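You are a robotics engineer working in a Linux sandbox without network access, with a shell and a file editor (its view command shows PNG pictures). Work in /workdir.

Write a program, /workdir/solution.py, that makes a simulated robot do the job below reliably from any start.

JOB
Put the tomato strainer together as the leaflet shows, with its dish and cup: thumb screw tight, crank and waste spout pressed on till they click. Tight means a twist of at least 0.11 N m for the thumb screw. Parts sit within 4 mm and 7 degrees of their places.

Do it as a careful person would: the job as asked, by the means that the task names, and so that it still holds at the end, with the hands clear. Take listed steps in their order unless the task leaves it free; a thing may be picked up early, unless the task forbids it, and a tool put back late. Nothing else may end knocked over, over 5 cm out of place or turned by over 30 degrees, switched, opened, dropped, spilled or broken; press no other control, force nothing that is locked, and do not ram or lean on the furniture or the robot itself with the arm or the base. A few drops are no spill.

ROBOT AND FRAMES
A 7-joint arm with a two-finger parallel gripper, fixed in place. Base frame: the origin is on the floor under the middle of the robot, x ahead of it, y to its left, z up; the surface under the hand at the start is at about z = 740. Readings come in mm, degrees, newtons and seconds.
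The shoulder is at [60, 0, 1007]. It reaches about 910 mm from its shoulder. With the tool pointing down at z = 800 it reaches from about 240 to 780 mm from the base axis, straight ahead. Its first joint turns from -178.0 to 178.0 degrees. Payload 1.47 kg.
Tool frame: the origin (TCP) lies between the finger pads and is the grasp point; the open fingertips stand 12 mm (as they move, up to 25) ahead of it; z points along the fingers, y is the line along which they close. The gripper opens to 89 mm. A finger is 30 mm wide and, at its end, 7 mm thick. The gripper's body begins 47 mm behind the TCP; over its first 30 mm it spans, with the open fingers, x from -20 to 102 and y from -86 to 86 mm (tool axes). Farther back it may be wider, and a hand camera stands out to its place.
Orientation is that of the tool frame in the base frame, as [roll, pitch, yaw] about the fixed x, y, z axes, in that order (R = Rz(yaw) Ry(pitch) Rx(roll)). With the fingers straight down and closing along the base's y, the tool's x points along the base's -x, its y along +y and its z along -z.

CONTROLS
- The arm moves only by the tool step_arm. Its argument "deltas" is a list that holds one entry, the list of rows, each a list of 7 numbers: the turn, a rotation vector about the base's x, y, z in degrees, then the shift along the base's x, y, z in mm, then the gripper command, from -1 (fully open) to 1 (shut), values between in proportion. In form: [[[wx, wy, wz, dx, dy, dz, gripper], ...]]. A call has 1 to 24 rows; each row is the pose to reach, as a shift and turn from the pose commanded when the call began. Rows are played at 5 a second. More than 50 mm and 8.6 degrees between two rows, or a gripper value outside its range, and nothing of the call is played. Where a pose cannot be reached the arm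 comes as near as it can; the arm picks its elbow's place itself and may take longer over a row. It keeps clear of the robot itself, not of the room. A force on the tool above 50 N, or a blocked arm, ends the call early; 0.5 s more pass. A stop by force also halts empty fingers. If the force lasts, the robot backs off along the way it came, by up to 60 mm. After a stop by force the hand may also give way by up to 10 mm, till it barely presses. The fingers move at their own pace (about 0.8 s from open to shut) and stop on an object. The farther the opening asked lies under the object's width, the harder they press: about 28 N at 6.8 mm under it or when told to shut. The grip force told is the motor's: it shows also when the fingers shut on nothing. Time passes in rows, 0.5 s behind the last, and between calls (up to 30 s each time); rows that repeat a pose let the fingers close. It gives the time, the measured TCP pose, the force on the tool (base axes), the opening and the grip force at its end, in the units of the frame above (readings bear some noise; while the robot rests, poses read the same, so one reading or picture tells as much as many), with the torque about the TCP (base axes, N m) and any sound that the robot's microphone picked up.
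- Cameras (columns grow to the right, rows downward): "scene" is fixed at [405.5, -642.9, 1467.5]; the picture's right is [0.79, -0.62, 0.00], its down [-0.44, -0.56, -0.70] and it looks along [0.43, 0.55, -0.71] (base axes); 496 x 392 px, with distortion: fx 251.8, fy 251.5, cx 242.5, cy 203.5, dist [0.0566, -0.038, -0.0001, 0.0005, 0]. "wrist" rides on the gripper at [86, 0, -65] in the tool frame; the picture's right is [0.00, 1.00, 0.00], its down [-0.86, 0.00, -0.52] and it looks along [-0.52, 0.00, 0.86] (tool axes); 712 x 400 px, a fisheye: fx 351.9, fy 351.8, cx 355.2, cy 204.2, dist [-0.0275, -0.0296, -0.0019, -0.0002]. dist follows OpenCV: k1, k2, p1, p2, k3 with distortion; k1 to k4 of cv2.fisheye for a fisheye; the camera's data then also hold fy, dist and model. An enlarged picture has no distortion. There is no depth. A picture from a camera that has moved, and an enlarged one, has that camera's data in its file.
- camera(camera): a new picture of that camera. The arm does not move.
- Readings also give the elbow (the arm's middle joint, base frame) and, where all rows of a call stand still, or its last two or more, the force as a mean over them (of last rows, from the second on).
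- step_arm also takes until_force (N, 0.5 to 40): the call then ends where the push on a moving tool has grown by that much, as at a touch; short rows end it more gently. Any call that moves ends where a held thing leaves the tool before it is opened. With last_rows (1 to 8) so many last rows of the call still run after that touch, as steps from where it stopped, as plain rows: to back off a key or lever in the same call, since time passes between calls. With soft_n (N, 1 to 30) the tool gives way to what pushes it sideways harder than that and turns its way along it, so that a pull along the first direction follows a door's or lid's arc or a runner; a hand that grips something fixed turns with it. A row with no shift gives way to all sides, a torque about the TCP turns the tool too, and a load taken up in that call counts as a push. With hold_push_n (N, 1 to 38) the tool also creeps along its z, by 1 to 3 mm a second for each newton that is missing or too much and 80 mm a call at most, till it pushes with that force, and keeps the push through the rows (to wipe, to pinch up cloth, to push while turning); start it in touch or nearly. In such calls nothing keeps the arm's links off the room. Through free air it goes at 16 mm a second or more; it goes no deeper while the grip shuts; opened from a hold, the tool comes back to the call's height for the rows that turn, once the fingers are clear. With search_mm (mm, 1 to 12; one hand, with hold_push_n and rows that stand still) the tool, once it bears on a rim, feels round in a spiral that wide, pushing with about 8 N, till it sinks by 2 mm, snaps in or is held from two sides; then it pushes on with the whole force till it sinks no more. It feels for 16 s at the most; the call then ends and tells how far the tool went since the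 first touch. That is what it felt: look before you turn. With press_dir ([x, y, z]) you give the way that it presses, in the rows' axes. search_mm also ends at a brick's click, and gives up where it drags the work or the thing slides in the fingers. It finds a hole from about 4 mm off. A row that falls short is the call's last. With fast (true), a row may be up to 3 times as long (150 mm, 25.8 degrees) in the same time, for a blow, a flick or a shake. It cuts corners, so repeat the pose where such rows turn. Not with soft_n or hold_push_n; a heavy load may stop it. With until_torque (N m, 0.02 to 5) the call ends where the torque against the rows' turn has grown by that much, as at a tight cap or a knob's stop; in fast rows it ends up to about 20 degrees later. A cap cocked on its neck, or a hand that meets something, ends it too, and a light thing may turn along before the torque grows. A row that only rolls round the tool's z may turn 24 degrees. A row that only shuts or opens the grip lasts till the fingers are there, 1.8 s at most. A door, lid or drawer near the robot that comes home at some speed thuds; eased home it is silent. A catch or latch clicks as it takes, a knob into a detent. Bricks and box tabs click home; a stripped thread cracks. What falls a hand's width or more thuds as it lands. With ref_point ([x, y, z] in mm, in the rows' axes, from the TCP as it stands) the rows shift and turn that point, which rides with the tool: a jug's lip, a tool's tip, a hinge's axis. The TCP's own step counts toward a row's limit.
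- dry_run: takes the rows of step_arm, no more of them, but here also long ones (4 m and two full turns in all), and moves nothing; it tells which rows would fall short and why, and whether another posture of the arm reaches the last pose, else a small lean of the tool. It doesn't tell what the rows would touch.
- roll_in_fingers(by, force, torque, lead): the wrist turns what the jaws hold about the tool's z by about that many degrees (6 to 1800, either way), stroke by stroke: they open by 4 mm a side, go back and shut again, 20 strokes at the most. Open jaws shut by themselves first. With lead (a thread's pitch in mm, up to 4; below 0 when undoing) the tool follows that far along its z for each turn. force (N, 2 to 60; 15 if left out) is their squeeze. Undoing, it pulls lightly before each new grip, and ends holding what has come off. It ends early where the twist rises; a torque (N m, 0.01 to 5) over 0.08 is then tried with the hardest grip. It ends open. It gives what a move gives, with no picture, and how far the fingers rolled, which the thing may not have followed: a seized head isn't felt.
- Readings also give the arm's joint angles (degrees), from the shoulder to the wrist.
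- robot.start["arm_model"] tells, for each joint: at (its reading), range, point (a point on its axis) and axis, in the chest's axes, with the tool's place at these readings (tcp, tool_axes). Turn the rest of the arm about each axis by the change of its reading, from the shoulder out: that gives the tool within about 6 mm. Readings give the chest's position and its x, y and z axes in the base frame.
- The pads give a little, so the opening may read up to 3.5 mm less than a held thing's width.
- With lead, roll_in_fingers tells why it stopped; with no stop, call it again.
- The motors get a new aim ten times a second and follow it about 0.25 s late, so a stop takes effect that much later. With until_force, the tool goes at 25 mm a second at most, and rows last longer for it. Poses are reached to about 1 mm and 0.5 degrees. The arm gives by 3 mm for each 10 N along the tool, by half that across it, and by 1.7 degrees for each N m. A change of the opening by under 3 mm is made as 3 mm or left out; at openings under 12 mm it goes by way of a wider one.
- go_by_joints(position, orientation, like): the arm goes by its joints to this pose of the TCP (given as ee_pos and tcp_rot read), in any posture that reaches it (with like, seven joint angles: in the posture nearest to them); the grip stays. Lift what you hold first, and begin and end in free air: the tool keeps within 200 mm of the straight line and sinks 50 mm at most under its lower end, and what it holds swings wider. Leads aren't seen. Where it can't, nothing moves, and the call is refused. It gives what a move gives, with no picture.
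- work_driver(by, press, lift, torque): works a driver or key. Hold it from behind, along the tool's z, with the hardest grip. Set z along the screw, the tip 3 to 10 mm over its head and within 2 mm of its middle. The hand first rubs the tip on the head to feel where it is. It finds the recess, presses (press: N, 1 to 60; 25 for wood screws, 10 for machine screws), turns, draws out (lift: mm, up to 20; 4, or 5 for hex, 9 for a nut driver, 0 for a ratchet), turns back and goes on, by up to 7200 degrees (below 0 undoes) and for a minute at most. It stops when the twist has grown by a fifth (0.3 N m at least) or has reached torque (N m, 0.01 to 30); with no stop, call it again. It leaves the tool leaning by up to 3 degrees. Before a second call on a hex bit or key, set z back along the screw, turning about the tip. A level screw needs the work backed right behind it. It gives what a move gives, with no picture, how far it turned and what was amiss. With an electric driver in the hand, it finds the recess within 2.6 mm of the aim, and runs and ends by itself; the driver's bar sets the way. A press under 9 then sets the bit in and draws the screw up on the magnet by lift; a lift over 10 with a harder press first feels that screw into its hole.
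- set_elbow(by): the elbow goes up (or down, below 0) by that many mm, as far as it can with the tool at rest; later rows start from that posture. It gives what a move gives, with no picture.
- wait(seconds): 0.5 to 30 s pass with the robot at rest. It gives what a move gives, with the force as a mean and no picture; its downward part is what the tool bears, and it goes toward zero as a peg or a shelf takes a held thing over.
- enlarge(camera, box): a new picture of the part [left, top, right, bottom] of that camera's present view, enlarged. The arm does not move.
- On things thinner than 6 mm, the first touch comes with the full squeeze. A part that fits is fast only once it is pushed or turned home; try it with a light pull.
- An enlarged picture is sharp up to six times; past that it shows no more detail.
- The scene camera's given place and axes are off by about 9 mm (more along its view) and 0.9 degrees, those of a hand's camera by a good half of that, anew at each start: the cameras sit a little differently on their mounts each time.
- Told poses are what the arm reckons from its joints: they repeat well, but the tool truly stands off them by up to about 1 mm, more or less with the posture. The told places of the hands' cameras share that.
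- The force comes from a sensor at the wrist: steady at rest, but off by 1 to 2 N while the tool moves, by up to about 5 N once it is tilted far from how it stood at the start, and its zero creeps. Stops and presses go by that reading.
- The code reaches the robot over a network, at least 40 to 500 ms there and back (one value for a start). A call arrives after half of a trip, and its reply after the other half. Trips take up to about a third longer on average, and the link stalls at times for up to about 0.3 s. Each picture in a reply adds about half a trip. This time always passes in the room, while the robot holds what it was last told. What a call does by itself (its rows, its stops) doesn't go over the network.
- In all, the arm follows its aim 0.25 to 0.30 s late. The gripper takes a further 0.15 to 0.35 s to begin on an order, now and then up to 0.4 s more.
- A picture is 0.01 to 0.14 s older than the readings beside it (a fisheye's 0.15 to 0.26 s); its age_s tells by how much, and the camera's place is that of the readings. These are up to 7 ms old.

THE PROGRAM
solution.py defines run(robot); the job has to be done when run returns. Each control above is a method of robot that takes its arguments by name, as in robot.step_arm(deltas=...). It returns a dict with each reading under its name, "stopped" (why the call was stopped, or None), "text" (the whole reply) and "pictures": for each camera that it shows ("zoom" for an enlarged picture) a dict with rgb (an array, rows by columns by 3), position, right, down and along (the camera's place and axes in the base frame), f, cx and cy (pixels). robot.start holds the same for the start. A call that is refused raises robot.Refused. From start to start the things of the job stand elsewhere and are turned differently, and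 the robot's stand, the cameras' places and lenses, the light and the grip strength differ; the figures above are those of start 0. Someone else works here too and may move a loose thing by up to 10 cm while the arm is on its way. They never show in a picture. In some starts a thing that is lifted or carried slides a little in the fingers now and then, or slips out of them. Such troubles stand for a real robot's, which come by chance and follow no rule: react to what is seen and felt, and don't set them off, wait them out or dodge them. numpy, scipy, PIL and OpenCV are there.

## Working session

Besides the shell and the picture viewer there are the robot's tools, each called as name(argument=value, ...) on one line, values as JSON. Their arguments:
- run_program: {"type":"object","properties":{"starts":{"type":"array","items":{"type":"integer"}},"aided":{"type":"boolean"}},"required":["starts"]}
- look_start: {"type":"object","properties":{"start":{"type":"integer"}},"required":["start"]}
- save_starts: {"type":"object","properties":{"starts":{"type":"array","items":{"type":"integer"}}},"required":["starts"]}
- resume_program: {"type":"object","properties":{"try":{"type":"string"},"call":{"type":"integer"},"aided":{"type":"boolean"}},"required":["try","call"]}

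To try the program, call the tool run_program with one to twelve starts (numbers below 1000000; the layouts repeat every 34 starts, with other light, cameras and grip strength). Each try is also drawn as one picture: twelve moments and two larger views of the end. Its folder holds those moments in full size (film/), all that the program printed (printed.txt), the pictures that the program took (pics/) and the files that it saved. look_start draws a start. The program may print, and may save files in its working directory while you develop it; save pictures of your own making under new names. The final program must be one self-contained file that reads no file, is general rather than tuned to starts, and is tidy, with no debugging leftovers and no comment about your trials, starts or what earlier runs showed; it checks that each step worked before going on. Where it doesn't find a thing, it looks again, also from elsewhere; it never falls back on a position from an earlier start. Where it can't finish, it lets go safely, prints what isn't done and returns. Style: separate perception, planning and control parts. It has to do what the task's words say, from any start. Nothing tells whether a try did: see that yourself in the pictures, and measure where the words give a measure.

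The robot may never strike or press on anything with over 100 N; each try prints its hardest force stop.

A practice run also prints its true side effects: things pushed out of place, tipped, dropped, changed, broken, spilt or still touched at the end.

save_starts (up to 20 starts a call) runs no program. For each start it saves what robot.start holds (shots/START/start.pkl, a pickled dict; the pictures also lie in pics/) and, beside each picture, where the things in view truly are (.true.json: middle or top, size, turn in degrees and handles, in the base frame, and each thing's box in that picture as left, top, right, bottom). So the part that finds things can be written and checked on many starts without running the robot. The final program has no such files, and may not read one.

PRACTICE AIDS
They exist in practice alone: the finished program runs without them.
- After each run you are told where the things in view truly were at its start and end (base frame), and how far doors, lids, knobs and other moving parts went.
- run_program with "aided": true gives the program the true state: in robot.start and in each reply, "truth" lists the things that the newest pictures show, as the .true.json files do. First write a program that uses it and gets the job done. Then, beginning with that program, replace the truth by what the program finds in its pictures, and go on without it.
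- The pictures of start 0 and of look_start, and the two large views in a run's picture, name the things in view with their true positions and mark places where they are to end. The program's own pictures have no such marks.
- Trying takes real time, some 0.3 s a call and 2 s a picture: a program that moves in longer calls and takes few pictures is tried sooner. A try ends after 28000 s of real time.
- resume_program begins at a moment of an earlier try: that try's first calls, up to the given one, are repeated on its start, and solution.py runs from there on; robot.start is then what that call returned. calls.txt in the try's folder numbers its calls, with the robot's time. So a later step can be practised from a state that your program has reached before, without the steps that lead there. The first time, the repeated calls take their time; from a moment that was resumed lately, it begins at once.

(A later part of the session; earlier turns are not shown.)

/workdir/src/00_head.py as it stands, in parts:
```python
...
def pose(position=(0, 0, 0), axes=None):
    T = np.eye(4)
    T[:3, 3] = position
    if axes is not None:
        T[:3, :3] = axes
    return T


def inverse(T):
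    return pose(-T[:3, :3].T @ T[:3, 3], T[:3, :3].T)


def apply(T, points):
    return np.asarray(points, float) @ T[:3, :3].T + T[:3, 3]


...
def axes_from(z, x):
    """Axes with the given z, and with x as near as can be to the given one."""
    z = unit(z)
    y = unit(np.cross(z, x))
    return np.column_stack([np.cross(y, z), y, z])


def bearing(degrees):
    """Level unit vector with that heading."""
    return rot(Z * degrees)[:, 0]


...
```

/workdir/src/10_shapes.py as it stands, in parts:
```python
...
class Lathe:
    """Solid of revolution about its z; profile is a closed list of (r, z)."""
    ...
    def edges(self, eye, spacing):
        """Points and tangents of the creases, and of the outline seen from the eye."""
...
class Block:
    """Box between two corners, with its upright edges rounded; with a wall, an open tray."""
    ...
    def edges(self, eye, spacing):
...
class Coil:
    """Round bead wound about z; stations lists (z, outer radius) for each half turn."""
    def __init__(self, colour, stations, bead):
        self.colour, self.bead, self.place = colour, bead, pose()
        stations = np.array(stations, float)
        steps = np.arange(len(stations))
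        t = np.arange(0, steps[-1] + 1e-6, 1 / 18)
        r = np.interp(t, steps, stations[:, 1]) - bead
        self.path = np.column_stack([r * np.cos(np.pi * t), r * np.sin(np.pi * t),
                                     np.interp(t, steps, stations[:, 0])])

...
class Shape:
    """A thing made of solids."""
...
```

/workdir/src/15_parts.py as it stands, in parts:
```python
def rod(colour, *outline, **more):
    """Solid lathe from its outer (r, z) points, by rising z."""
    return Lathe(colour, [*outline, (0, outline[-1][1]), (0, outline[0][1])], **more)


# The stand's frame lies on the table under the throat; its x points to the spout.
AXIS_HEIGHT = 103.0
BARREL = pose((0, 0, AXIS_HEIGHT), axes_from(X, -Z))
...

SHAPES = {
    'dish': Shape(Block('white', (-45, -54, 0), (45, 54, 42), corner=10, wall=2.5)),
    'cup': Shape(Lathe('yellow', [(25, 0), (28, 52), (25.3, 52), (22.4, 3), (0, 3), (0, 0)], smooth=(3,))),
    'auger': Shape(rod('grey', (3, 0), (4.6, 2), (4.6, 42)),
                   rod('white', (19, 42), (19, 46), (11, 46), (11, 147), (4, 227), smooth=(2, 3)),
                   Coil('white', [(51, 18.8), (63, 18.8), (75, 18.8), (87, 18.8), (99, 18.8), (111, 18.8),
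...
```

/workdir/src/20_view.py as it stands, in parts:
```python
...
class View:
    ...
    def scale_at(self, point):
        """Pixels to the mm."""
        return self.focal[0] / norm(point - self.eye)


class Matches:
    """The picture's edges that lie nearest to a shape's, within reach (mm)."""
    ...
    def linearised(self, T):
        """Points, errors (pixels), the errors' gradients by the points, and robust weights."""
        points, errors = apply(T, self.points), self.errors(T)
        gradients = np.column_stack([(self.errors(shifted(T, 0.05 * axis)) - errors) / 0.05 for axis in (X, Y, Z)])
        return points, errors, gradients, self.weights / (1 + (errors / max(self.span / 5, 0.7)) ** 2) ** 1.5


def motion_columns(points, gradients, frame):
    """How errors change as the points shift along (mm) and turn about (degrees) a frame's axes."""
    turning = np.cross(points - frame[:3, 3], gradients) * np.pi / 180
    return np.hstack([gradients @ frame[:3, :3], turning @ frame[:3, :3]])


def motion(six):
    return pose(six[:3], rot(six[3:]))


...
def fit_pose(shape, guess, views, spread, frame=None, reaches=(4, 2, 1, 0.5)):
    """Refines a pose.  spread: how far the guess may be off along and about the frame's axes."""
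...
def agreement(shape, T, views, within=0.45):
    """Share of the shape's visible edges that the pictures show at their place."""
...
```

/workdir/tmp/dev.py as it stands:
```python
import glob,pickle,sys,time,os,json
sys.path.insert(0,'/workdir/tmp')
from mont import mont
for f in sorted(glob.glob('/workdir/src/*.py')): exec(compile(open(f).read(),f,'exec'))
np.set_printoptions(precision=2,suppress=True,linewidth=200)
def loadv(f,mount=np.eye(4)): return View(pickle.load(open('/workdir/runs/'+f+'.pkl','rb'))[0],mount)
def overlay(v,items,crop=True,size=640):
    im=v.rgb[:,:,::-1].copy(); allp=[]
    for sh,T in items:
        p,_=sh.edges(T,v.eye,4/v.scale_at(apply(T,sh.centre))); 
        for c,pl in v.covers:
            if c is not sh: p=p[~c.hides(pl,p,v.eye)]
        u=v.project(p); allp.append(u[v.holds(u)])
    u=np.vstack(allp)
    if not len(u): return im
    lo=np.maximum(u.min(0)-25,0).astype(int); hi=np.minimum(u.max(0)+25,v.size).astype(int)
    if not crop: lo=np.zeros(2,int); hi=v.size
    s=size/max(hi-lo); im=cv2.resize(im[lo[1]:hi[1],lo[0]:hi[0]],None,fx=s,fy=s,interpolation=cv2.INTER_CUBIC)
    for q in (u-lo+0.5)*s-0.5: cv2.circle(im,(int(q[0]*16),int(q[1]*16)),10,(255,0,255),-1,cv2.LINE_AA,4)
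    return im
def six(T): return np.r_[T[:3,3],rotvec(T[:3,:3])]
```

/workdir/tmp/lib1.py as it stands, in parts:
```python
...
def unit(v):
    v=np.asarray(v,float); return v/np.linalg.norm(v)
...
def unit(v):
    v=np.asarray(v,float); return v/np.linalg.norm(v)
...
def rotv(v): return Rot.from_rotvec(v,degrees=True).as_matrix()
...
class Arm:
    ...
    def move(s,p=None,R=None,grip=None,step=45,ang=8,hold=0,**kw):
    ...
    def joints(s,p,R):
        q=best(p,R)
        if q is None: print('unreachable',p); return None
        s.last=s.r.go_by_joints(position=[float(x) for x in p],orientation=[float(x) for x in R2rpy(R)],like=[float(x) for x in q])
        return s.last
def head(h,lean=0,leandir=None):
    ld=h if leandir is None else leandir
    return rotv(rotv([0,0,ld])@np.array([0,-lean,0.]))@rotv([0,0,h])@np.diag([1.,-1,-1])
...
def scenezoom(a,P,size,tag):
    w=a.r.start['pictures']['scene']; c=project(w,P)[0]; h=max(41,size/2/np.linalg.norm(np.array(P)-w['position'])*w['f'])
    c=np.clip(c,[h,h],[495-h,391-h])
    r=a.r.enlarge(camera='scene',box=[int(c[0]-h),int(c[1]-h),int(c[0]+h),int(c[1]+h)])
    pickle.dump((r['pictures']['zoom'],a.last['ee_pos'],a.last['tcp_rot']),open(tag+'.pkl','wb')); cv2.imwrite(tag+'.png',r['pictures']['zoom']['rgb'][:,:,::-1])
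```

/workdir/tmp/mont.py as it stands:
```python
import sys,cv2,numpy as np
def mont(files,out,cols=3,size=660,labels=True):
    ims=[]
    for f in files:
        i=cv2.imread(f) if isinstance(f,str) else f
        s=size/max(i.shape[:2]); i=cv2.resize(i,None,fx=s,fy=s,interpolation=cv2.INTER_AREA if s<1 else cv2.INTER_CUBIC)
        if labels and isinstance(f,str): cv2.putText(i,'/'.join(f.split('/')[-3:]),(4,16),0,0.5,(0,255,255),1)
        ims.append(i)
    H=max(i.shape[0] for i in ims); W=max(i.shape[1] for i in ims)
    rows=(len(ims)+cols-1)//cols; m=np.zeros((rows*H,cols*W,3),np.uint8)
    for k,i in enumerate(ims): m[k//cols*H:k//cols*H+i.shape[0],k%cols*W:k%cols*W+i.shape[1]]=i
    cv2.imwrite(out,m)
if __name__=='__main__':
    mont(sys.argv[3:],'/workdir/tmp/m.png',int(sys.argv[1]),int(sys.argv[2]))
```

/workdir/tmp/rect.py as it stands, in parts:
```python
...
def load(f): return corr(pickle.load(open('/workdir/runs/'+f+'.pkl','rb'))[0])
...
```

View /workdir/tmp/m.png

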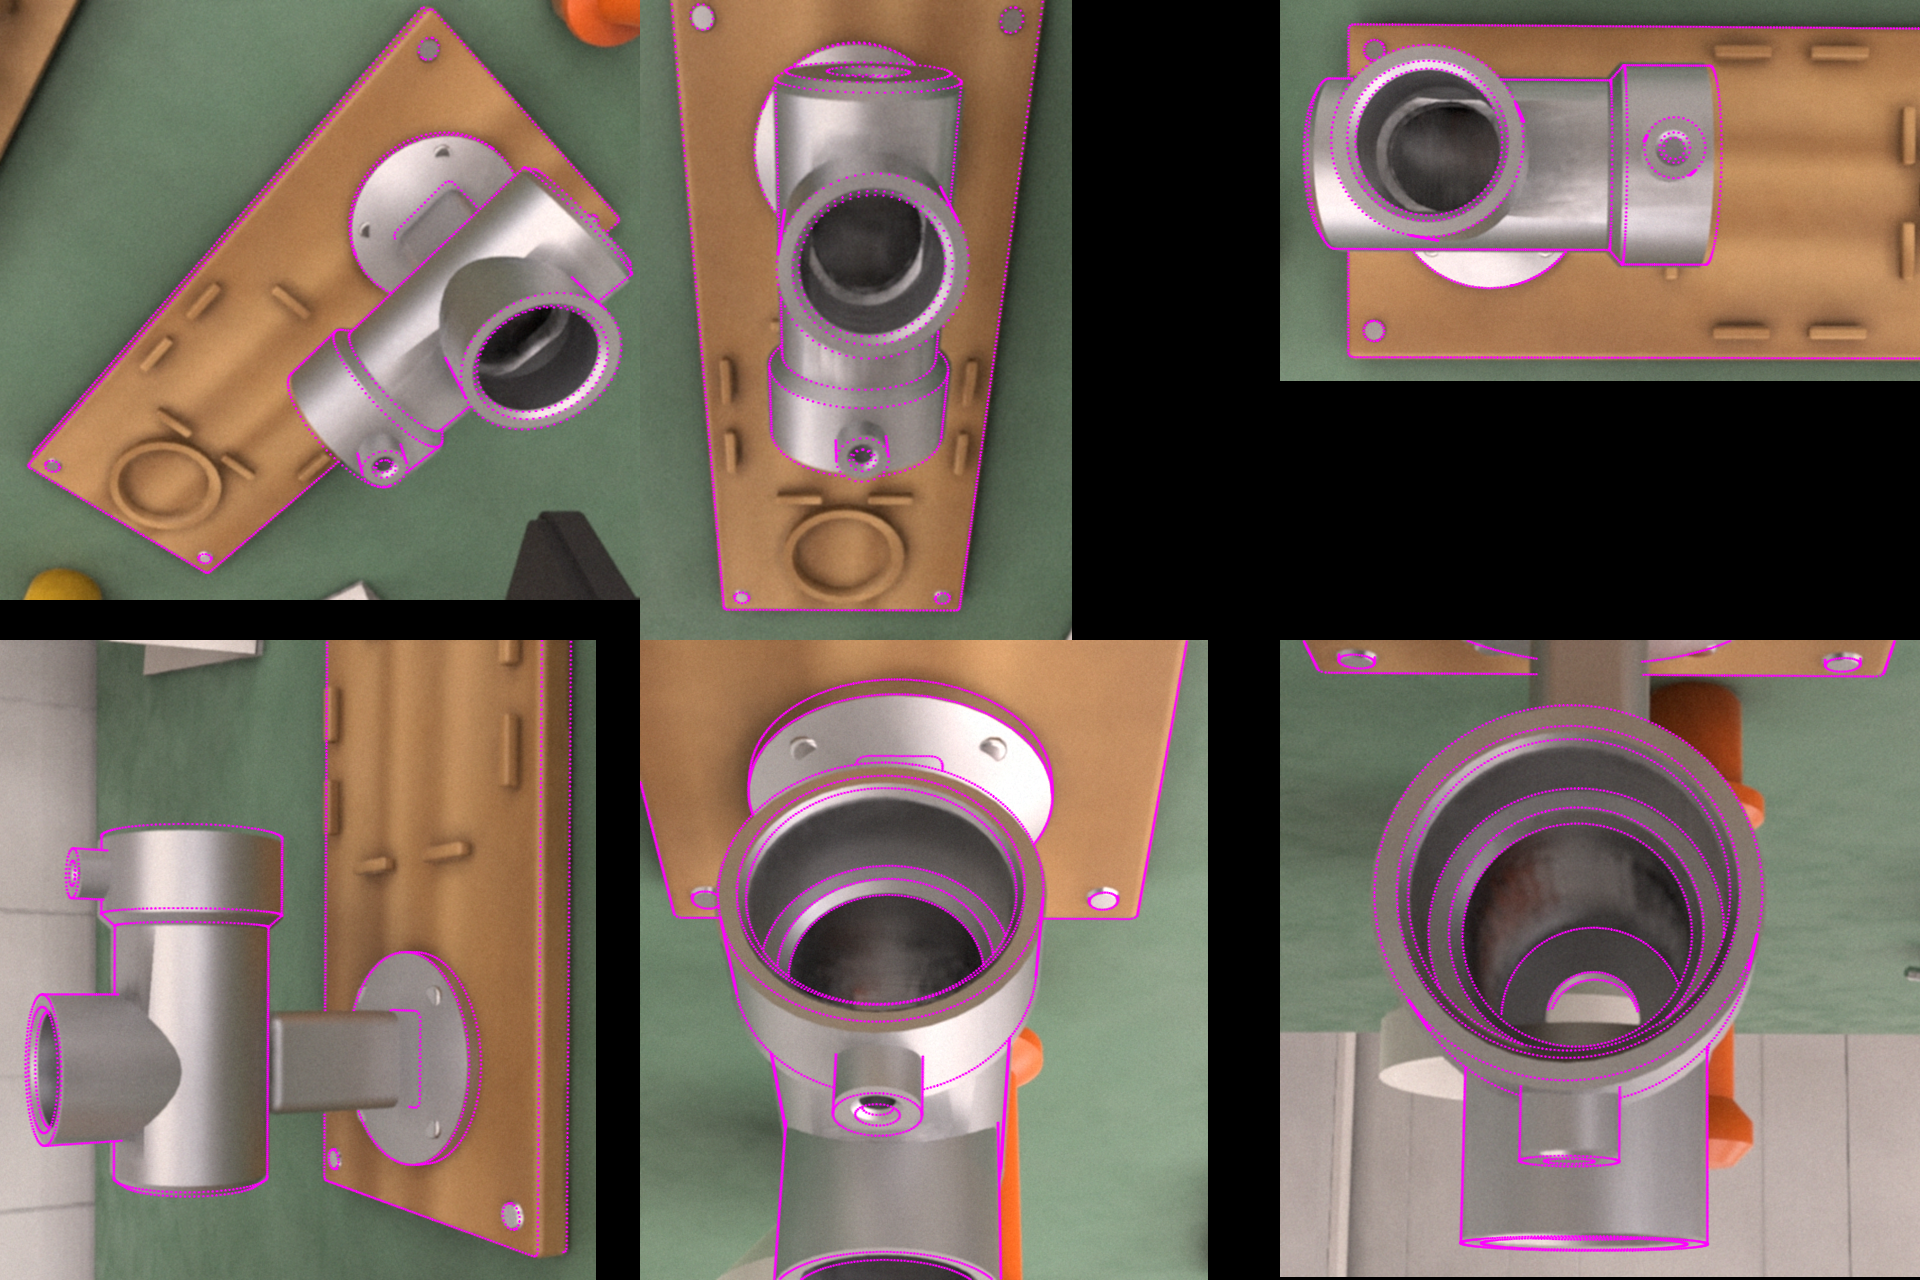

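```bash
cd /workdir/tmp; cat > shapefit.py <<'E'
from dev import *
import re
def raw(shape,T,eye,sp):
    P=[]
    for s in shape.solids:
        pl=T@s.place; p,t=s.edges(apply(inverse(pl),eye),sp); P.append(apply(pl,p))
    return np.vstack(P)
def shapefit(src,groups,mount=None,reaches=(2,1.5,1,0.7,0.7,0.5,0.5),sig=1.0,vsig=(0.25,0.03),quiet=False):
    """src: expression with {name=value} or {name}; groups: list of [T,views,spread]"""
    names=[];vals=[]
    for n,v in re.findall(r'\{(\w+)=([-\d.]+)\}',src): names.append(n); vals.append(float(v))
    code=re.sub(r'\{(\w+)(=[-\d.]+)?\}',r'P_["\1"]',src)
    make=lambda x: eval(code,dict(globals(),P_=dict(zip(names,x))))
    x0=np.array(vals)+1e-4*np.random.RandomState(0).rand(len(vals)); n=len(x0); views=[v for g in groups for v in g[1]]
    spread=[sig]*n
    for g in groups: spread+=list(g[2])
    spread+=[6,6,6,1,1,1] if mount is not None else [1e-4]*6
    spread+=([vsig[0]]*3+[vsig[1]]*3)*len(views)
    prior=np.diag(1/np.square(spread)); st=np.zeros(len(spread)); T0=[g[0] for g in groups]; c0=[v.camera for v in views]
    om=n+6*len(groups); fr=[pose(apply(T,make(x0).centre)) for T in T0]
    for reach in reaches:
        x=x0+st[:n]; sh=make(x); pert=[make(x+1e-5*np.eye(n)[k]) for k in range(n)]; H=prior.copy(); g=prior@st; i=0
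        for gi,G in enumerate(groups):
            T=G[0]
            for v in G[1]:
                m=Matches(v,sh,T,reach); sp=max(7/v.scale_at(apply(T,sh.centre)),sh.radius/50)
                pts,e,gr,w=m.linearised(T); r0=raw(sh,T,v.eye,sp)
                from scipy.spatial import cKDTree
                idx=cKDTree(r0).query(pts)[1]; J=np.zeros((len(pts),len(st)))
                for k in range(n):
                    r=raw(pert[k],T,v.eye,sp)
                    if r.shape==r0.shape: J[:,k]=((r-r0)[idx]/1e-5*gr).sum(1)
                J[:,n+6*gi:n+6*gi+6]=motion_columns(pts,gr,fr[gi])
                J[:,om:om+6]=J[:,om+6+6*i:om+12+6*i]=-motion_columns(pts,gr,v.camera)
                H+=J.T@(J*w[:,None])/EDGE_NOISE**2; g+=J.T@(w*e)/EDGE_NOISE**2; i+=1
        st=st-1.2*np.linalg.solve(H,g)
        for gi,G in enumerate(groups): G[0]=fr[gi]@motion(st[n+6*gi:n+6*gi+6])@inverse(fr[gi])@T0[gi]
        for i,v in enumerate(views): v.camera=c0[i]@motion(st[om:om+6])@motion(st[om+6+6*i:om+12+6*i])
    x=x0+st[:n]; sd=np.sqrt(np.diag(np.linalg.inv(H)))
    print(' '.join(f'{a}={b:.2f}({c:.2f})' for a,b,c in zip(names,x,sd)))
    sh=make(x)
    for G in groups: print(six(G[0]),[round(float(agreement(sh,G[0],[v])),2) for v in G[1]])
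    if mount is not None: mount=mount@motion(st[om:om+6]); print('mount',six(mount))
    return sh,mount
E
cat > a.py <<'E'
from shapefit import *
S,M,cams=pickle.load(open('cal0.pkl','rb'))
fs=[f'007_start0/cal{i}' for i in range(9)]+['006_start0/board_all','006_start0/board_top','006_start0/body_top','007_start0/side','007_start0/side2','007_start0/mouth2','007_start0/mouth']
vs=[loadv(f,M) for f in fs]
src='''Shape(Block('wood', ({bx0=-59}, -{by=69}, 0), ({bx1=257}, {by}, {bt=11}), corner=2),
    Lathe('grey', [({r=26}, {c0=-38}), ({r}, {c1=47}), ({R=30.5}, {c2=51}), ({R}, {mx=77}), ({r2=27}, {mx}), ({r3=25.5}, {c3=74}), ({r3}, {sx=50}),
                   ({r4=22}, {sx}), ({r5=20}, {c4=47}), ({r5}, {wx=-30}), ({r6=10}, {wx}), ({r6}, {c5=-38}), ({r7=11.5}, {rx=-40}), ({r8=23}, {rx})], pose((0,0,{ah=102}),axes_from(X,-Z))),
    Lathe('grey', [({t1=24}, 112), ({t1}, {tt=153}), ({t2=20}, {tt}), ({t3=18.5}, {t4=151}), ({t3}, 112)], smooth=(0, 4)),
    Lathe('grey', [({b1=8}, 130), ({b1}, {bo=143.5}), ({b2=4}, {bo}), ({b3=2.8}, {b4=142}), ({b3}, 130)], pose(({bx=63}, 0, 0)), smooth=(0, 4)),
    rod('grey', ({f1=40}, {bt}), ({f1}, {f2=16})),
    Block('grey', (-18, -13, 19), (18, 13, 80), corner=3),
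    *(rod('grey', ({s1=4.2}, {bt}), ({s1}, {s2=12.6}), place=pose((x, y, 0)), smooth=(0,))
      for x in ({s3=-48}, {s4=246}) for y in (-{s5=58}, {s5})))'''
G=[[pose((667.75,171.18,742),rot(Z*-89.96)),vs,[5,5,5,.2,.2,5]]]
sh,M=shapefit(src,G,M,reaches=(2,1.5,1,1,0.7,0.7,0.5,0.5,0.5))
pickle.dump((G[0][0],M),open('cal1.pkl','wb'))
E
python3 a.py
```

```text
bx0=-59.74(0.15) by=69.88(0.10) bx1=257.73(0.32) bt=10.35(0.15) r=26.91(0.05) c0=-37.63(0.30) c1=46.01(0.11) R=31.39(0.06) c2=49.90(0.10) mx=75.07(0.12) r2=27.09(0.06) r3=25.41(0.10) c3=75.58(0.19) sx=50.14(0.23) r4=21.89(0.10) r5=19.93(0.10) c4=47.64(0.29) wx=-29.99(0.75) r6=10.31(0.22) c5=-37.97(0.55) r7=11.62(0.77) rx=-40.07(0.13) r8=22.71(0.36) ah=103.07(0.17) t1=23.99(0.05) tt=153.05(0.23) t2=20.36(0.07) t3=18.38(0.07) t4=150.83(0.25) b1=7.98(0.07) bo=143.12(0.23) b2=4.64(0.11) b3=3.13(0.14) b4=141.45(0.31) bx=62.97(0.13) f1=40.01(0.08) f2=17.06(0.17) s1=4.42(0.08) s2=11.72(0.23) s3=-48.00(0.19) s4=245.90(0.34) s5=58.01(0.13)
[668.09 171.3  741.7    0.01   0.09 -90.03] [0.85, 0.91, 0.85, 0.77, 0.71, 0.83, 0.87, 0.83, 0.79, 0.87, 0.96, 0.89, 0.75, 0.77, 0.83, 0.79]
mount [ 0.51  3.17 -1.75 -0.37  0.67 -0.21]
```

```bash
cd /workdir/tmp; python3 - <<'E'
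s=open('../src/15_parts.py').read()
a=s.index("AXIS_HEIGHT ="); b=s.index("SHAPES = {")
s=s[:a]+'''AXIS_HEIGHT = 104.8
BARREL = pose((0, 0, AXIS_HEIGHT), axes_from(X, -Z))
BOARD_TOP, THROAT_TOP, BOSS_TOP = 12.0, 154.8, 144.8
REAR_X, BOSS_X, MOUTH_X = -40.0, 63.0, 75.0

STAND = Shape(
    Block('wood', (-59.8, -69.9, 0), (257.8, 69.9, BOARD_TOP), corner=2),
    Lathe('grey', [(26.9, -37.5), (26.9, 46), (31.4, 50), (31.4, MOUTH_X), (27.1, MOUTH_X), (25.4, 72.5), (25.4, 50),
                   (21.9, 50), (19.9, 47.6), (19.9, -30), (10.3, -30), (10.3, -38), (11.8, REAR_X), (22.8, REAR_X)], BARREL),
    Lathe('grey', [(24, 114), (24, THROAT_TOP), (20.4, THROAT_TOP), (18.4, 152.5), (18.4, 114)], smooth=(0, 4)),
    Lathe('grey', [(8, 132), (8, BOSS_TOP), (4.6, BOSS_TOP), (3.1, 143.1), (3.1, 132)], pose((BOSS_X, 0, 0)), smooth=(0, 4)),
    rod('grey', (40, BOARD_TOP), (40, 18.8)),
    Block('grey', (-18, -13, 15), (18, 13, 82), corner=3),
    *(rod('grey', (4.4, BOARD_TOP), (4.4, 13.5), place=pose((x, y, 0)), smooth=(0,))
      for x in (-48, 246) for y in (-58, 58)))

'''+s[b:]
open('../src/15_parts.py','w').write(s)
E
cat > a.py <<'E'
from shapefit import *
S,M=pickle.load(open('cal1.pkl','rb'))
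L=lambda *fs:[loadv(f,M) for f in fs]
outs=[]
def go(name,T,vs,src,spread=(3,3,3,2,2,2)):
    print('==',name)
    T=fit_pose(SHAPES[name],T,vs,spread)
    G=[[T,vs,spread]]; sh,_=shapefit(src,G,vsig=(0.4,0.03),reaches=(2,2,1.5,1,1,.7,.7,.5,.5),sig=1.5)
    outs.extend(overlay(v,[(sh,G[0][0])],size=480) for v in vs[:3])
up=(3,3,1,.1,.1,3)
go('dish',pose((630.5,-317,740),rot(Z*-166)),L('006_start0/dish_top','007_start0/dish_side'),"Shape(Block('white', (-{a=45}, -{b=54}, 0), ({a}, {b}, {h=42}), corner={c=10}, wall={w=2.5}))",up)
go('cup',pose((682.5,-179,740)),L('006_start0/cup_top','007_start0/cup_side','007_start0/cal1','007_start0/cal3'),"Shape(Lathe('yellow', [({a=25}, 0), ({b=28}, {h=52}), ({c=25.3}, {h}), ({d=22.4}, {e=3}), (0, 3), (0, 0)]))",up)
go('hopper',pose((688.5,402,740)),L('006_start0/hopper_top','007_start0/hopper_side','007_start0/plunger_side'),"""Shape(Lathe('white', [({a=18}, 0), ({a}, {z1=14}), ({b=24}, {z1}), ({b}, {z2=26}), ({R=59}, {z3=68}), ({R}, {h=88}), ({r=54.5}, {h}), ({r}, {z4=70}),
                                    ({c=20}, {z5=29}), ({d=14.5}, {z6=26}), ({d}, 0)]))""",up)
go('plunger',pose((645.5,278,740)),L('007_start0/plunger_side','007_start0/hopper_side','007_start0/cal4','007_start0/cal3','006_start0/board_all'),"""Shape(rod('orange', ({a=13.5}, 0), ({a}, {z1=28}), ({b=19.5}, {z1}), ({b}, {z2=34}), ({c=11}, {z3=40}), ({c}, {z4=112}), ({d=16}, {z5=119}),({d}, {z6=124}), ({e=10}, {h=129})))""",up)
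ax=bearing(-84)
go('screen',pose(np.array([486.5,-188,786])-55*ax,axes_from(ax,Z)),L('005_start0/screen_top','007_start0/screen_in','007_start0/screen_end'),"""Shape(Lathe('grey', [({a=23}, 0), ({R=25}, {z0=2}), ({R}, {z1=9}), ({g=22.8}, {z1}), ({g}, {z2=17}), ({R}, {z2}), ({R}, {z3=30}), ({b=21.3}, {z3}),
                                   ({c=13}, {z4=96}), ({c}, {z5=108}), ({d=11.5}, {h=110}), ({e=9}, {h}), ({f=18}, 0)]))""")
go('spout',pose(np.array([499,-313,786])-25*ax,axes_from(ax,Z)),L('005_start0/spout_top','007_start0/spout_in','007_start0/screen_in','007_start0/screen_end'),"Shape(Lathe('orange', [({R=18}, 0), ({R}, {h=50}), ({a=10}, {h}), ({a}, {z1=14}), ({b=13.5}, {z1}), ({b}, {z2=2}), ({c=15.5}, 0)]))")
go('bushing',pose(np.array([449.5,181,786])+10.5*ax,axes_from(-ax,Z)),L('005_start0/bush_top','006_start0/board_all'),"Shape(Lathe('blue', [({a=8}, 0), ({b=9.7}, {z0=2}), ({b}, {z1=9}), ({R=16}, {z1}), ({R}, {h=21}), ({c=5}, {h}), ({c}, 2), (6.5, 0)]))")
ax=bearing(-28+180)
go('screw',pose(np.array([528,583,752])-18*ax,axes_from(ax,Z)),L('006_start0/screw_top'),"""Shape(rod('grey', ({a=1.3}, 0), ({b=2.5}, {z0=1.5}), ({b}, {z1=20})),
                   rod('black', ({c=4.7}, {z1}), ({c}, {z2=24}), ({R=12.2}, {z2}), ({R}, {z3=36.5}), ({d=10.5}, {h=38})))""",(3,3,.1,.1,.1,3))
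go('crank',pose(np.array([482,343,751])-36.5*bearing(7)-36*bearing(97),axes_from(bearing(97),bearing(7))),L('006_start0/crank_top','005_start0/crank_top','007_start0/crank_bore'),"""Shape(Lathe('grey', [({R=10.5}, 0), ({R}, {h=26}), (0, {h}), (0, 19), ({a=5}, 19), ({a}, {z0=1.5}), ({b=6.5}, 0)], smooth=(3, 4)),
                   Block('grey', (9, -{w=7}, {z1=19.5}), ({l=74.5}, {w}, {z2=25.5})),
                   rod('orange', ({c=7}, {z3=26}), ({d=11}, {z4=33}), ({d}, {z5=67}), ({e=7}, {z6=72}), place=pose(({x=68}, 0, 0))))""")
ax=bearing(-84)
vs=L('005_start0/auger_top1','005_start0/auger_top2','006_start0/board_all')
for roll in (0,90,180,270):
    T=fit_pose(SHAPES['auger'],pose(np.array([464.5,24,786])-114*ax,axes_from(ax,Z)@rot(Z*roll)),vs,(3,3,3,2,20,2)); print(roll,agreement(SHAPES['auger'],T,vs),six(T))
    outs.append(overlay(vs[0],[(SHAPES['auger'],T)],size=480))
mont(outs,'m.png',6,325)
E
python3 a.py
```

```text
== dish
a=44.86(0.11) b=53.32(0.14) h=42.69(0.27) c=10.14(0.57) w=1.82(0.13)
[ 630.4  -317.48  739.31   -0.16    0.17 -166.  ] [0.6, 0.57]
== cup
a=24.96(0.06) b=27.97(0.05) h=51.88(0.11) c=24.86(0.04) d=21.94(0.11) e=2.84(1.49)
[ 681.79 -177.8   740.03    0.06   -0.01    0.04] [1.0, 0.96, 0.95, 0.84]
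== hopper
a=18.04(0.13) z1=14.86(0.22) b=24.09(0.10) z2=26.58(0.22) R=58.34(0.08) z3=68.65(0.21) h=87.90(0.21) r=53.72(0.09) z4=68.87(0.22) c=20.32(0.19) z5=29.02(1.50) d=14.62(0.08) z6=25.85(1.38)
[687.78 402.64 740.61   0.     0.11  -0.92] [0.71, 0.63, 0.64]
== plunger
a=13.52(0.11) z1=29.12(0.44) b=19.51(0.11) z2=34.15(0.43) c=10.93(0.05) z3=40.17(0.48) z4=111.29(0.44) d=15.80(0.16) z5=118.71(0.49) z6=123.28(0.44) e=10.84(0.25) h=128.33(0.43)
[645.25 279.73 740.01   0.06  -0.01   0.01] [0.88, 0.0, 0.56, 0.75, 0.7]
== screen
a=22.87(0.06) R=24.91(0.04) z0=1.96(0.09) z1=9.02(0.10) g=22.76(0.08) z2=16.89(0.12) z3=29.09(0.11) b=21.61(0.06) c=12.99(0.04) z4=95.97(0.18) z5=107.92(0.22) d=11.41(0.06) h=109.94(0.17) e=9.00(0.06) f=17.62(0.05)
[ 480.81 -131.95  785.43   73.6   -65.53   73.01] [0.85, 0.88, 0.87]
== spout
R=18.01(0.03) h=50.05(0.10) a=9.01(0.09) z1=12.08(0.16) b=13.38(0.05) z2=2.19(0.11) c=15.14(0.05)
[ 496.42 -286.27  785.85   73.44  -66.63   73.62] [0.99, 0.94, 0.76, 1.0]
== bushing
a=8.42(0.32) b=9.80(0.10) z0=1.81(0.27) z1=9.07(0.15) R=16.06(0.08) h=21.16(0.16) c=5.46(0.43)
[450.01 171.77 785.18 -65.03 -71.89 -65.04] [0.89, 0.7]
== screw
a=1.01(0.26) b=1.96(0.04) z0=1.49(0.23) z1=19.70(0.18) c=4.83(0.08) z2=24.15(0.15) R=11.97(0.06) z3=36.67(0.17) d=10.46(0.33) h=38.14(0.17)
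[543.99 574.3  751.99 -22.42 -87.93 -22.43] [0.92]
== crank
R=10.99(0.04) h=25.17(0.11) a=5.80(0.19) z0=1.77(0.27) b=7.35(0.09) w=6.20(0.10) z1=18.49(0.12) l=73.51(0.26) z2=24.52(0.13) c=7.83(0.15) z3=24.87(0.18) d=10.98(0.04) z4=32.13(0.32) z5=66.05(0.28) e=6.88(0.18) z6=72.12(0.25) x=67.97(0.18)
[450.39 304.27 750.52 -89.84  -5.54   5.46] [0.77, 0.77, 0.8]
0 0.43119437 [453.39 137.94 786.11  76.77 -59.95  67.36]
90 0.4163651 [ 453.39  137.93  785.94   12.71 -126.49  127.34]
180 0.448524 [453.3  138.02 786.92  64.26  73.26 -66.32]
270 0.45983836 [453.37 137.95 786.17  89.65   7.22   1.7 ]
```

View /workdir/tmp/m.png

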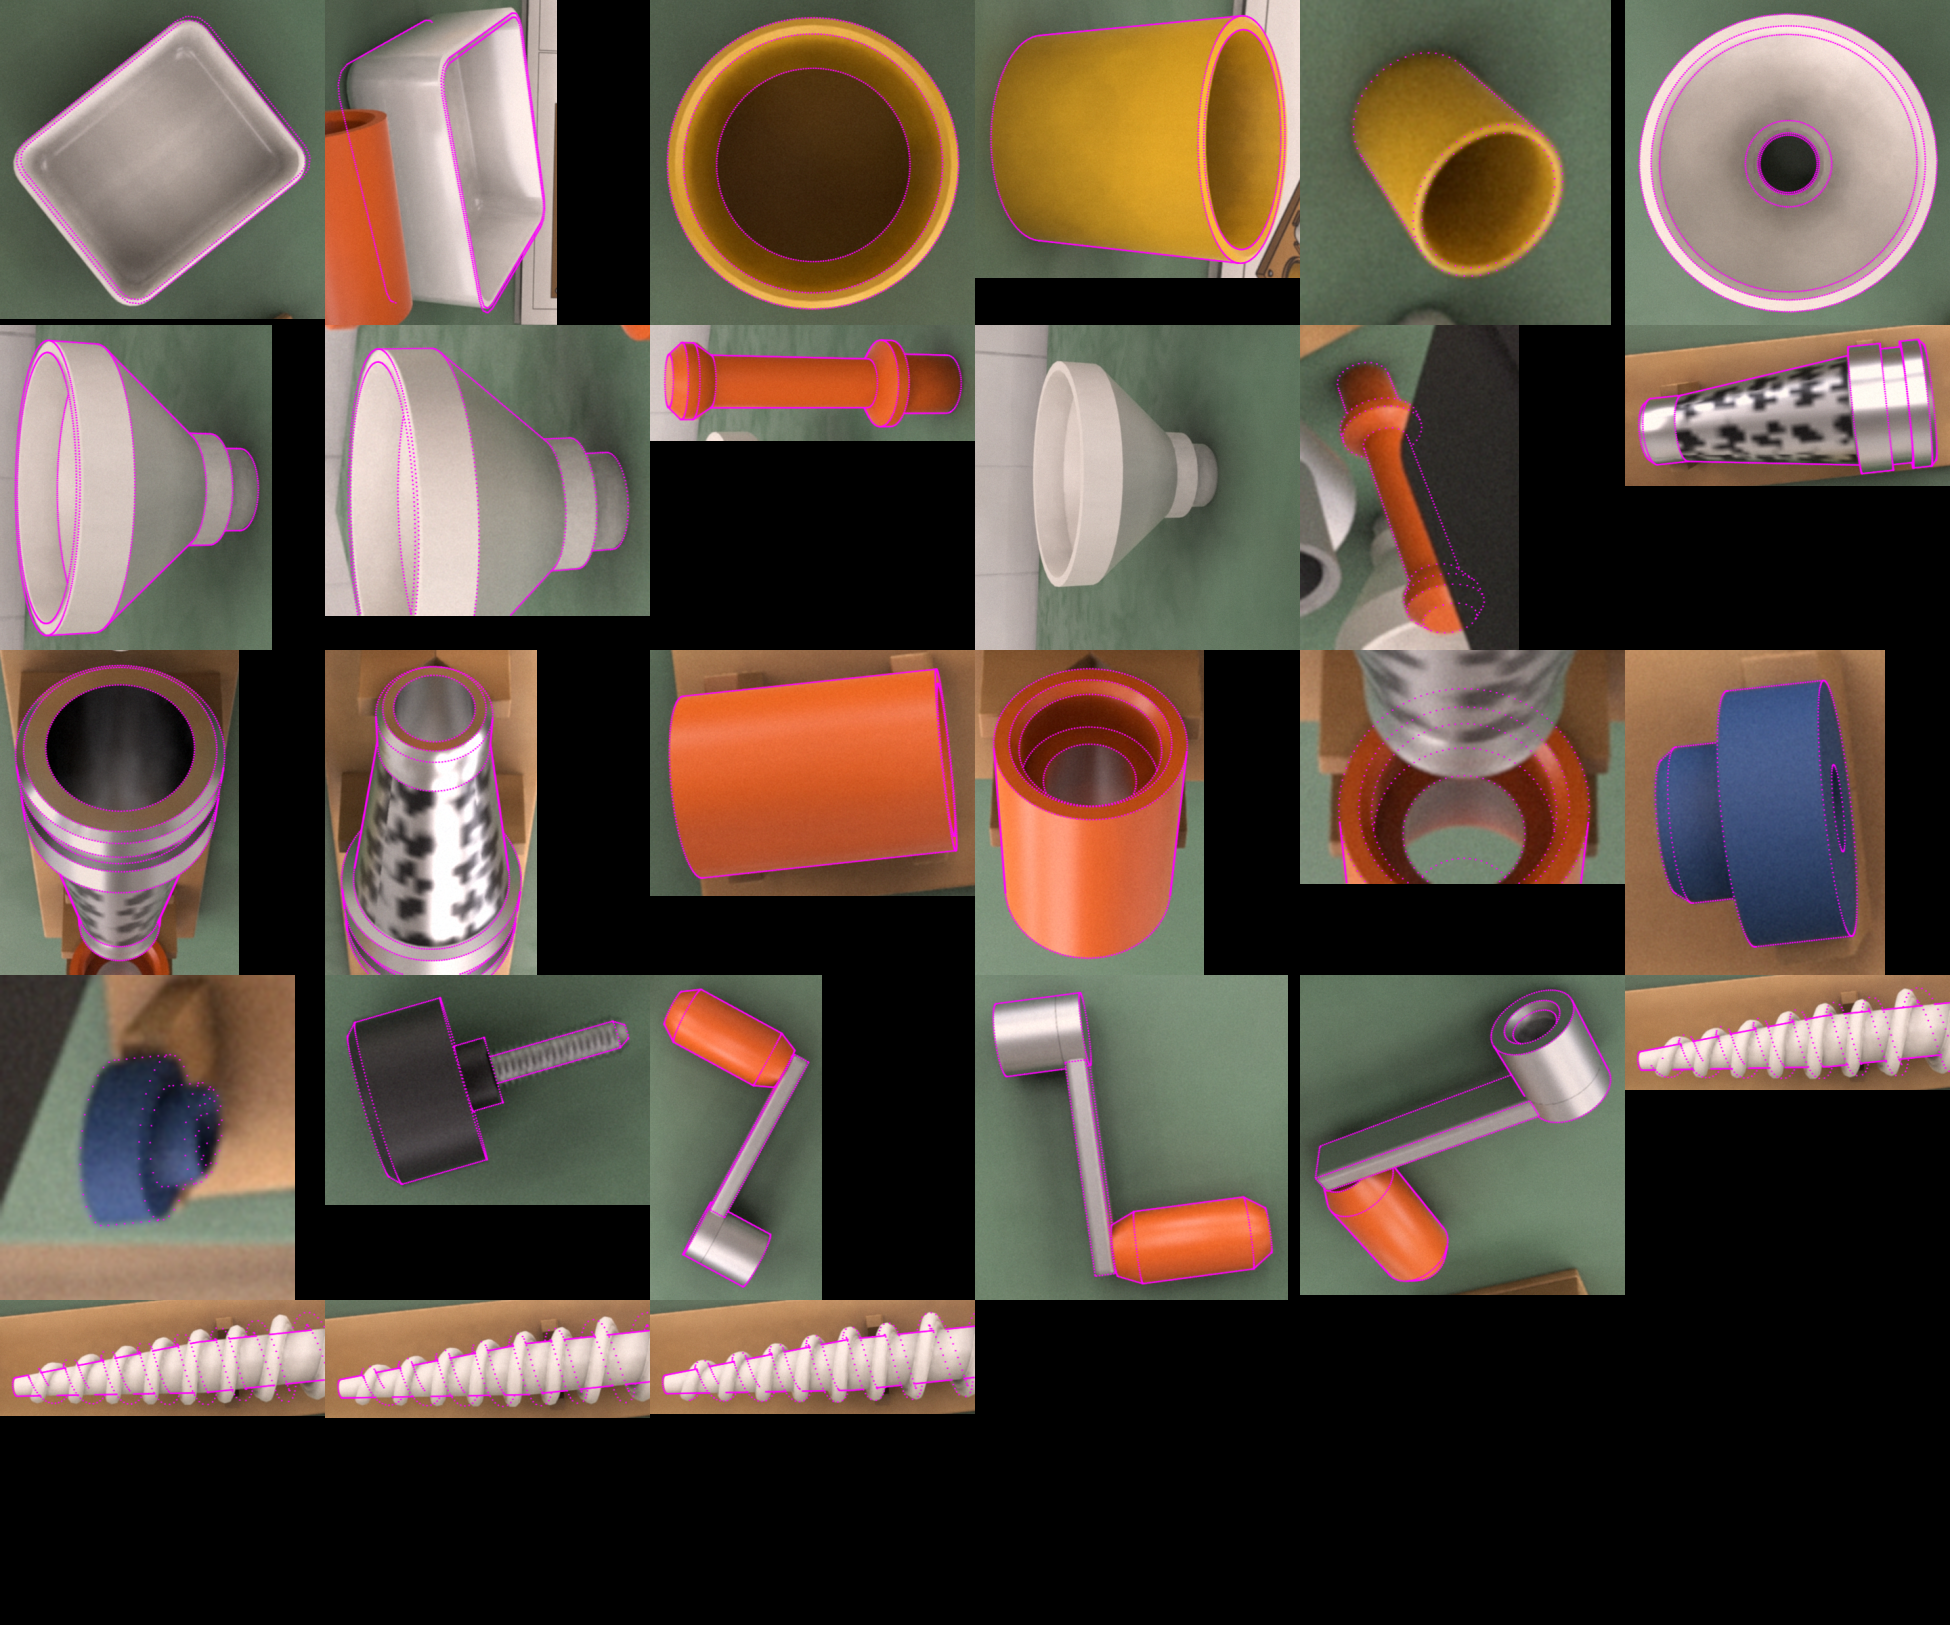

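```bash
cd /workdir; python3 - <<'E'
s=open('src/15_parts.py').read()
a=s.index("SHAPES = {")
s=s[:a]+'''SHAPES = {
    'dish': Shape(Block('white', (-45, -54, 0), (45, 54, 42), corner=10, wall=3)),
    'cup': Shape(Lathe('yellow', [(25, 0), (28, 52), (24.9, 52), (22, 3), (0, 3), (0, 0)])),
    'auger': Shape(rod('grey', (3, 0), (4.6, 2), (4.6, 42)),
                   rod('white', (19, 42), (19, 46), (11, 46), (11, 147), (4, 227), smooth=(2, 3)),
                   Coil('white', [(51, 18.8), (63, 18.8), (75, 18.8), (87, 18.8), (99, 18.8), (111, 18.8),
                                  (121.5, 17.7), (129.5, 16.3), (137.5, 16.3), (145.5, 16.3), (153.7, 15.4),
                                  (161.8, 14.5), (170, 13.5), (178, 12.6), (186, 11.7), (194.3, 10.7),
                                  (202.4, 9.8), (210.5, 8.8), (218.5, 8)], 2.7)),
    'screen': Shape(Lathe('grey', [(22.9, 0), (24.9, 2), (24.9, 9), (22.8, 9), (22.8, 17), (24.9, 17), (24.9, 29),
                                   (21.6, 29), (13, 96), (13, 108), (11.4, 110), (9, 110), (17.6, 0)])),
    'screw': Shape(rod('grey', (1.2, 0), (2.2, 1.5), (2.2, 19.7)),
                   rod('black', (4.9, 19.7), (4.9, 24), (12, 24), (12, 36.5), (10.5, 38))),
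    'bushing': Shape(Lathe('blue', [(8.3, 0), (9.8, 1.8), (9.8, 9), (16, 9), (16, 21), (5.4, 21), (5.4, 2), (7, 0)])),
    'crank': Shape(Lathe('grey', [(11, 0), (11, 25), (0, 25), (0, 18), (5.4, 18), (5.4, 1.8), (7.3, 0)], smooth=(3, 4)),
                   Block('grey', (9, -6.2, 18.5), (73.5, 6.2, 24.5)),
                   rod('orange', (7.8, 25), (11, 32), (11, 66), (6.9, 72), place=pose((68, 0, 0)), smooth=(1, 2))),
    'spout': Shape(Lathe('orange', [(18, 0), (18, 50), (9, 50), (9, 12), (13.4, 12), (13.4, 2.2), (15.1, 0)])),
    'hopper': Shape(Lathe('white', [(18, 0), (18, 15), (24, 15), (24, 26.6), (58.4, 68.7), (58.4, 88), (53.7, 88),
                                    (53.7, 69), (20.3, 29), (14.6, 26), (14.6, 0)], smooth=(7, 8, 9))),
    'plunger': Shape(rod('orange', (13.5, 0), (13.5, 29), (19.5, 29), (19.5, 34.2), (11, 40.2), (11, 111.5),
                         (15.9, 119), (15.9, 123.5), (10.8, 128.5), smooth=(1, 4, 5))),
    'block': Shape(Block('wood', (-56, -30, 0), (56, 30, 24)),
                   Lathe('wood', [(3.6, 23), (3.6, 24), (3.5, 24), (3.5, 23)], pose((-37, 0, 0)), smooth=(0, 1, 3)),
                   Lathe('wood', [(14.4, 23), (14.4, 24), (14.3, 24), (14.3, 23)], pose((31, 0, 0)), smooth=(0, 1, 3))),
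}


'''
open('src/15_parts.py','w').write(s)
s=open('src/10_shapes.py').read()
s=s.replace("r * np.cos(np.pi * t), r * np.sin(np.pi * t)","r * np.cos(np.pi * t), -r * np.sin(np.pi * t)")
open('src/10_shapes.py','w').write(s)
E
cat tmp/lib1.py > solution.py; cat >> solution.py <<'E'
def run(robot):
    a=Arm(robot)
    r=a.joints([450,0,1050],head(0))
    sc=robot.start['pictures']['scene']
    P=np.array([500,-400,1130.]); v=unit(P-sc['position']); v[2]=0; az=np.degrees(np.arctan2(v[1],v[0]))
    def wz(tag):
        r=robot.enlarge(camera='wrist',box=[156,0,556,400])
        pickle.dump((r['pictures']['zoom'],a.last['ee_pos'],a.last['tcp_rot'],a.last['finger_gap']),open(tag+'.pkl','wb')); cv2.imwrite(tag+'.png',r['pictures']['zoom']['rgb'][:,:,::-1])
    for k,h in enumerate((az-90,az-180)):
        R=rotv(np.cross([0,0,1],unit(v))*50)@head(h)
        a.joints(P,R)
        for g in ((-1,0,1) if k else (-1,1)):
            a.move(grip=g,hold=5); print(k,g,a.last['finger_gap'],a.last['finger_force'])
            scenezoom(a,P-R[:,2]*80,330,f'grip{k}_{g}')
    a.joints([450,300,1000],head(0))
    for g in (1,0.8,0.5,0.25,0,-0.5,-1):
        a.move(grip=g,hold=5); print(g,a.last['finger_gap'],a.last['finger_force']); wz('fing%d'%round(a.last['finger_gap']))
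    r=robot.enlarge(camera='wrist',box=[0,0,712,400]); print(r['text'],{k:(v if k!='rgb' else v.shape) for k,v in r['pictures']['zoom'].items()})
    r=robot.enlarge(camera='wrist',box=[200,200,500,500]); print(r['text'],{k:(v if k!='rgb' else v.shape) for k,v in r['pictures']['zoom'].items()})
E
cd tmp; cat > a.py <<'E'
from shapefit import *
S,M=pickle.load(open('cal1.pkl','rb'))
L=lambda *fs:[loadv(f,M) for f in fs]
outs=[]
ax=bearing(-84)
vs=L('005_start0/auger_top1','005_start0/auger_top2','006_start0/board_all')
best=[]
for roll in (0,90,180,270):
    T=fit_pose(SHAPES['auger'],pose(np.array([464.5,24,786])-114*ax,axes_from(ax,Z)@rot(Z*roll)),vs,(3,3,3,2,20,2)); best.append((agreement(SHAPES['auger'],T,vs),roll,T)); print(roll,best[-1][0],T[:3,0])
T=max(best)[2]
st=[(51, 18.8), (63, 18.8), (75, 18.8), (87, 18.8), (99, 18.8), (111, 18.8),(121.5, 17.7), (129.5, 16.3), (137.5, 16.3), (145.5, 16.3), (153.7, 15.4),(161.8, 14.5), (170, 13.5), (178, 12.6), (186, 11.7), (194.3, 10.7),(202.4, 9.8), (210.5, 8.8), (218.5, 8)]
src="Shape(rod('grey', ({a=3}, 0), ({b=4.6}, {z0=2}), ({b}, {z1=42})),rod('white', ({R=19}, {z1}), ({R}, {z2=46}), ({c=11}, {z2}), ({c}, {z3=147}), ({d=4}, {h=227}), smooth=(2, 3)),Coil('white', ["+','.join('({s%d=%f},{r%d=%f})'%(i,s,i,r) for i,(s,r) in enumerate(st))+"], {bead=2.7}))"
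G=[[T,vs,(3,3,3,2,.1,2)]]; sh,_=shapefit(src,G,vsig=(0.4,0.03),reaches=(2,1.5,1,1,.7,.7,.5,.5),sig=1.)
outs+=[overlay(v,[(sh,G[0][0])]) for v in vs[:2]]
vs=L('006_start0/dish_top')
G=[[pose((629.5,-315.5,740),rot(Z*-166)),vs,(3,3,.1,.1,.1,3)]]
sh,_=shapefit("Shape(Block('white', (-{a=45}, -{b=54}, 0), ({a}, {b}, 42), corner={c=10}, wall={w=4}))",G,reaches=(3,2,1,1,.5,.5))
outs+=[overlay(v,[(sh,G[0][0])]) for v in vs]
mont(outs,'m.png',3,640)
E
python3 a.py
```

```text
0 0.43384287 [-0.08 -0.01  1.  ]
90 0.38658425 [-0.99 -0.1  -0.08]
180 0.4718366 [-0.03  0.   -1.  ]
270 0.71314657 [0.98 0.1  0.16]
a=2.91(0.70) b=4.86(0.10) z0=1.81(0.56) z1=42.01(0.27) R=19.00(0.22) z2=45.63(0.29) c=11.08(0.05) z3=147.01(0.83) d=4.09(0.11) h=226.75(0.40) s0=50.99(0.41) r0=18.91(0.61) s1=62.78(0.36) r1=18.98(0.27) s2=74.79(0.36) r2=18.88(0.68) s3=86.61(0.35) r3=19.00(0.27) s4=98.49(0.30) r4=18.91(0.33) s5=110.51(0.31) r5=19.13(0.26) s6=121.87(0.35) r6=18.13(0.48) s7=130.02(0.33) r7=16.41(0.30) s8=137.92(0.32) r8=16.26(0.55) s9=145.95(0.34) r9=16.40(0.33) s10=154.17(0.31) r10=15.60(0.80) s11=162.04(0.35) r11=14.59(0.29) s12=170.24(0.31) r12=13.52(0.84) s13=178.14(0.40) r13=12.66(0.27) s14=186.29(0.35) r14=11.67(0.88) s15=194.33(0.43) r15=10.78(0.27) s16=202.26(0.33) r16=9.79(0.79) s17=210.26(0.49) r17=8.89(0.27) s18=218.38(0.41) r18=8.02(0.81) bead=2.94(0.05)
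[453.47 137.94 786.68  90.26  -2.64  11.51] [0.8, 0.8, 0.79]
a=44.88(0.09) b=53.80(0.10) c=10.69(0.62) w=3.80(0.16)
[ 629.8  -315.58  740.      0.      0.   -165.98] [0.65]
```

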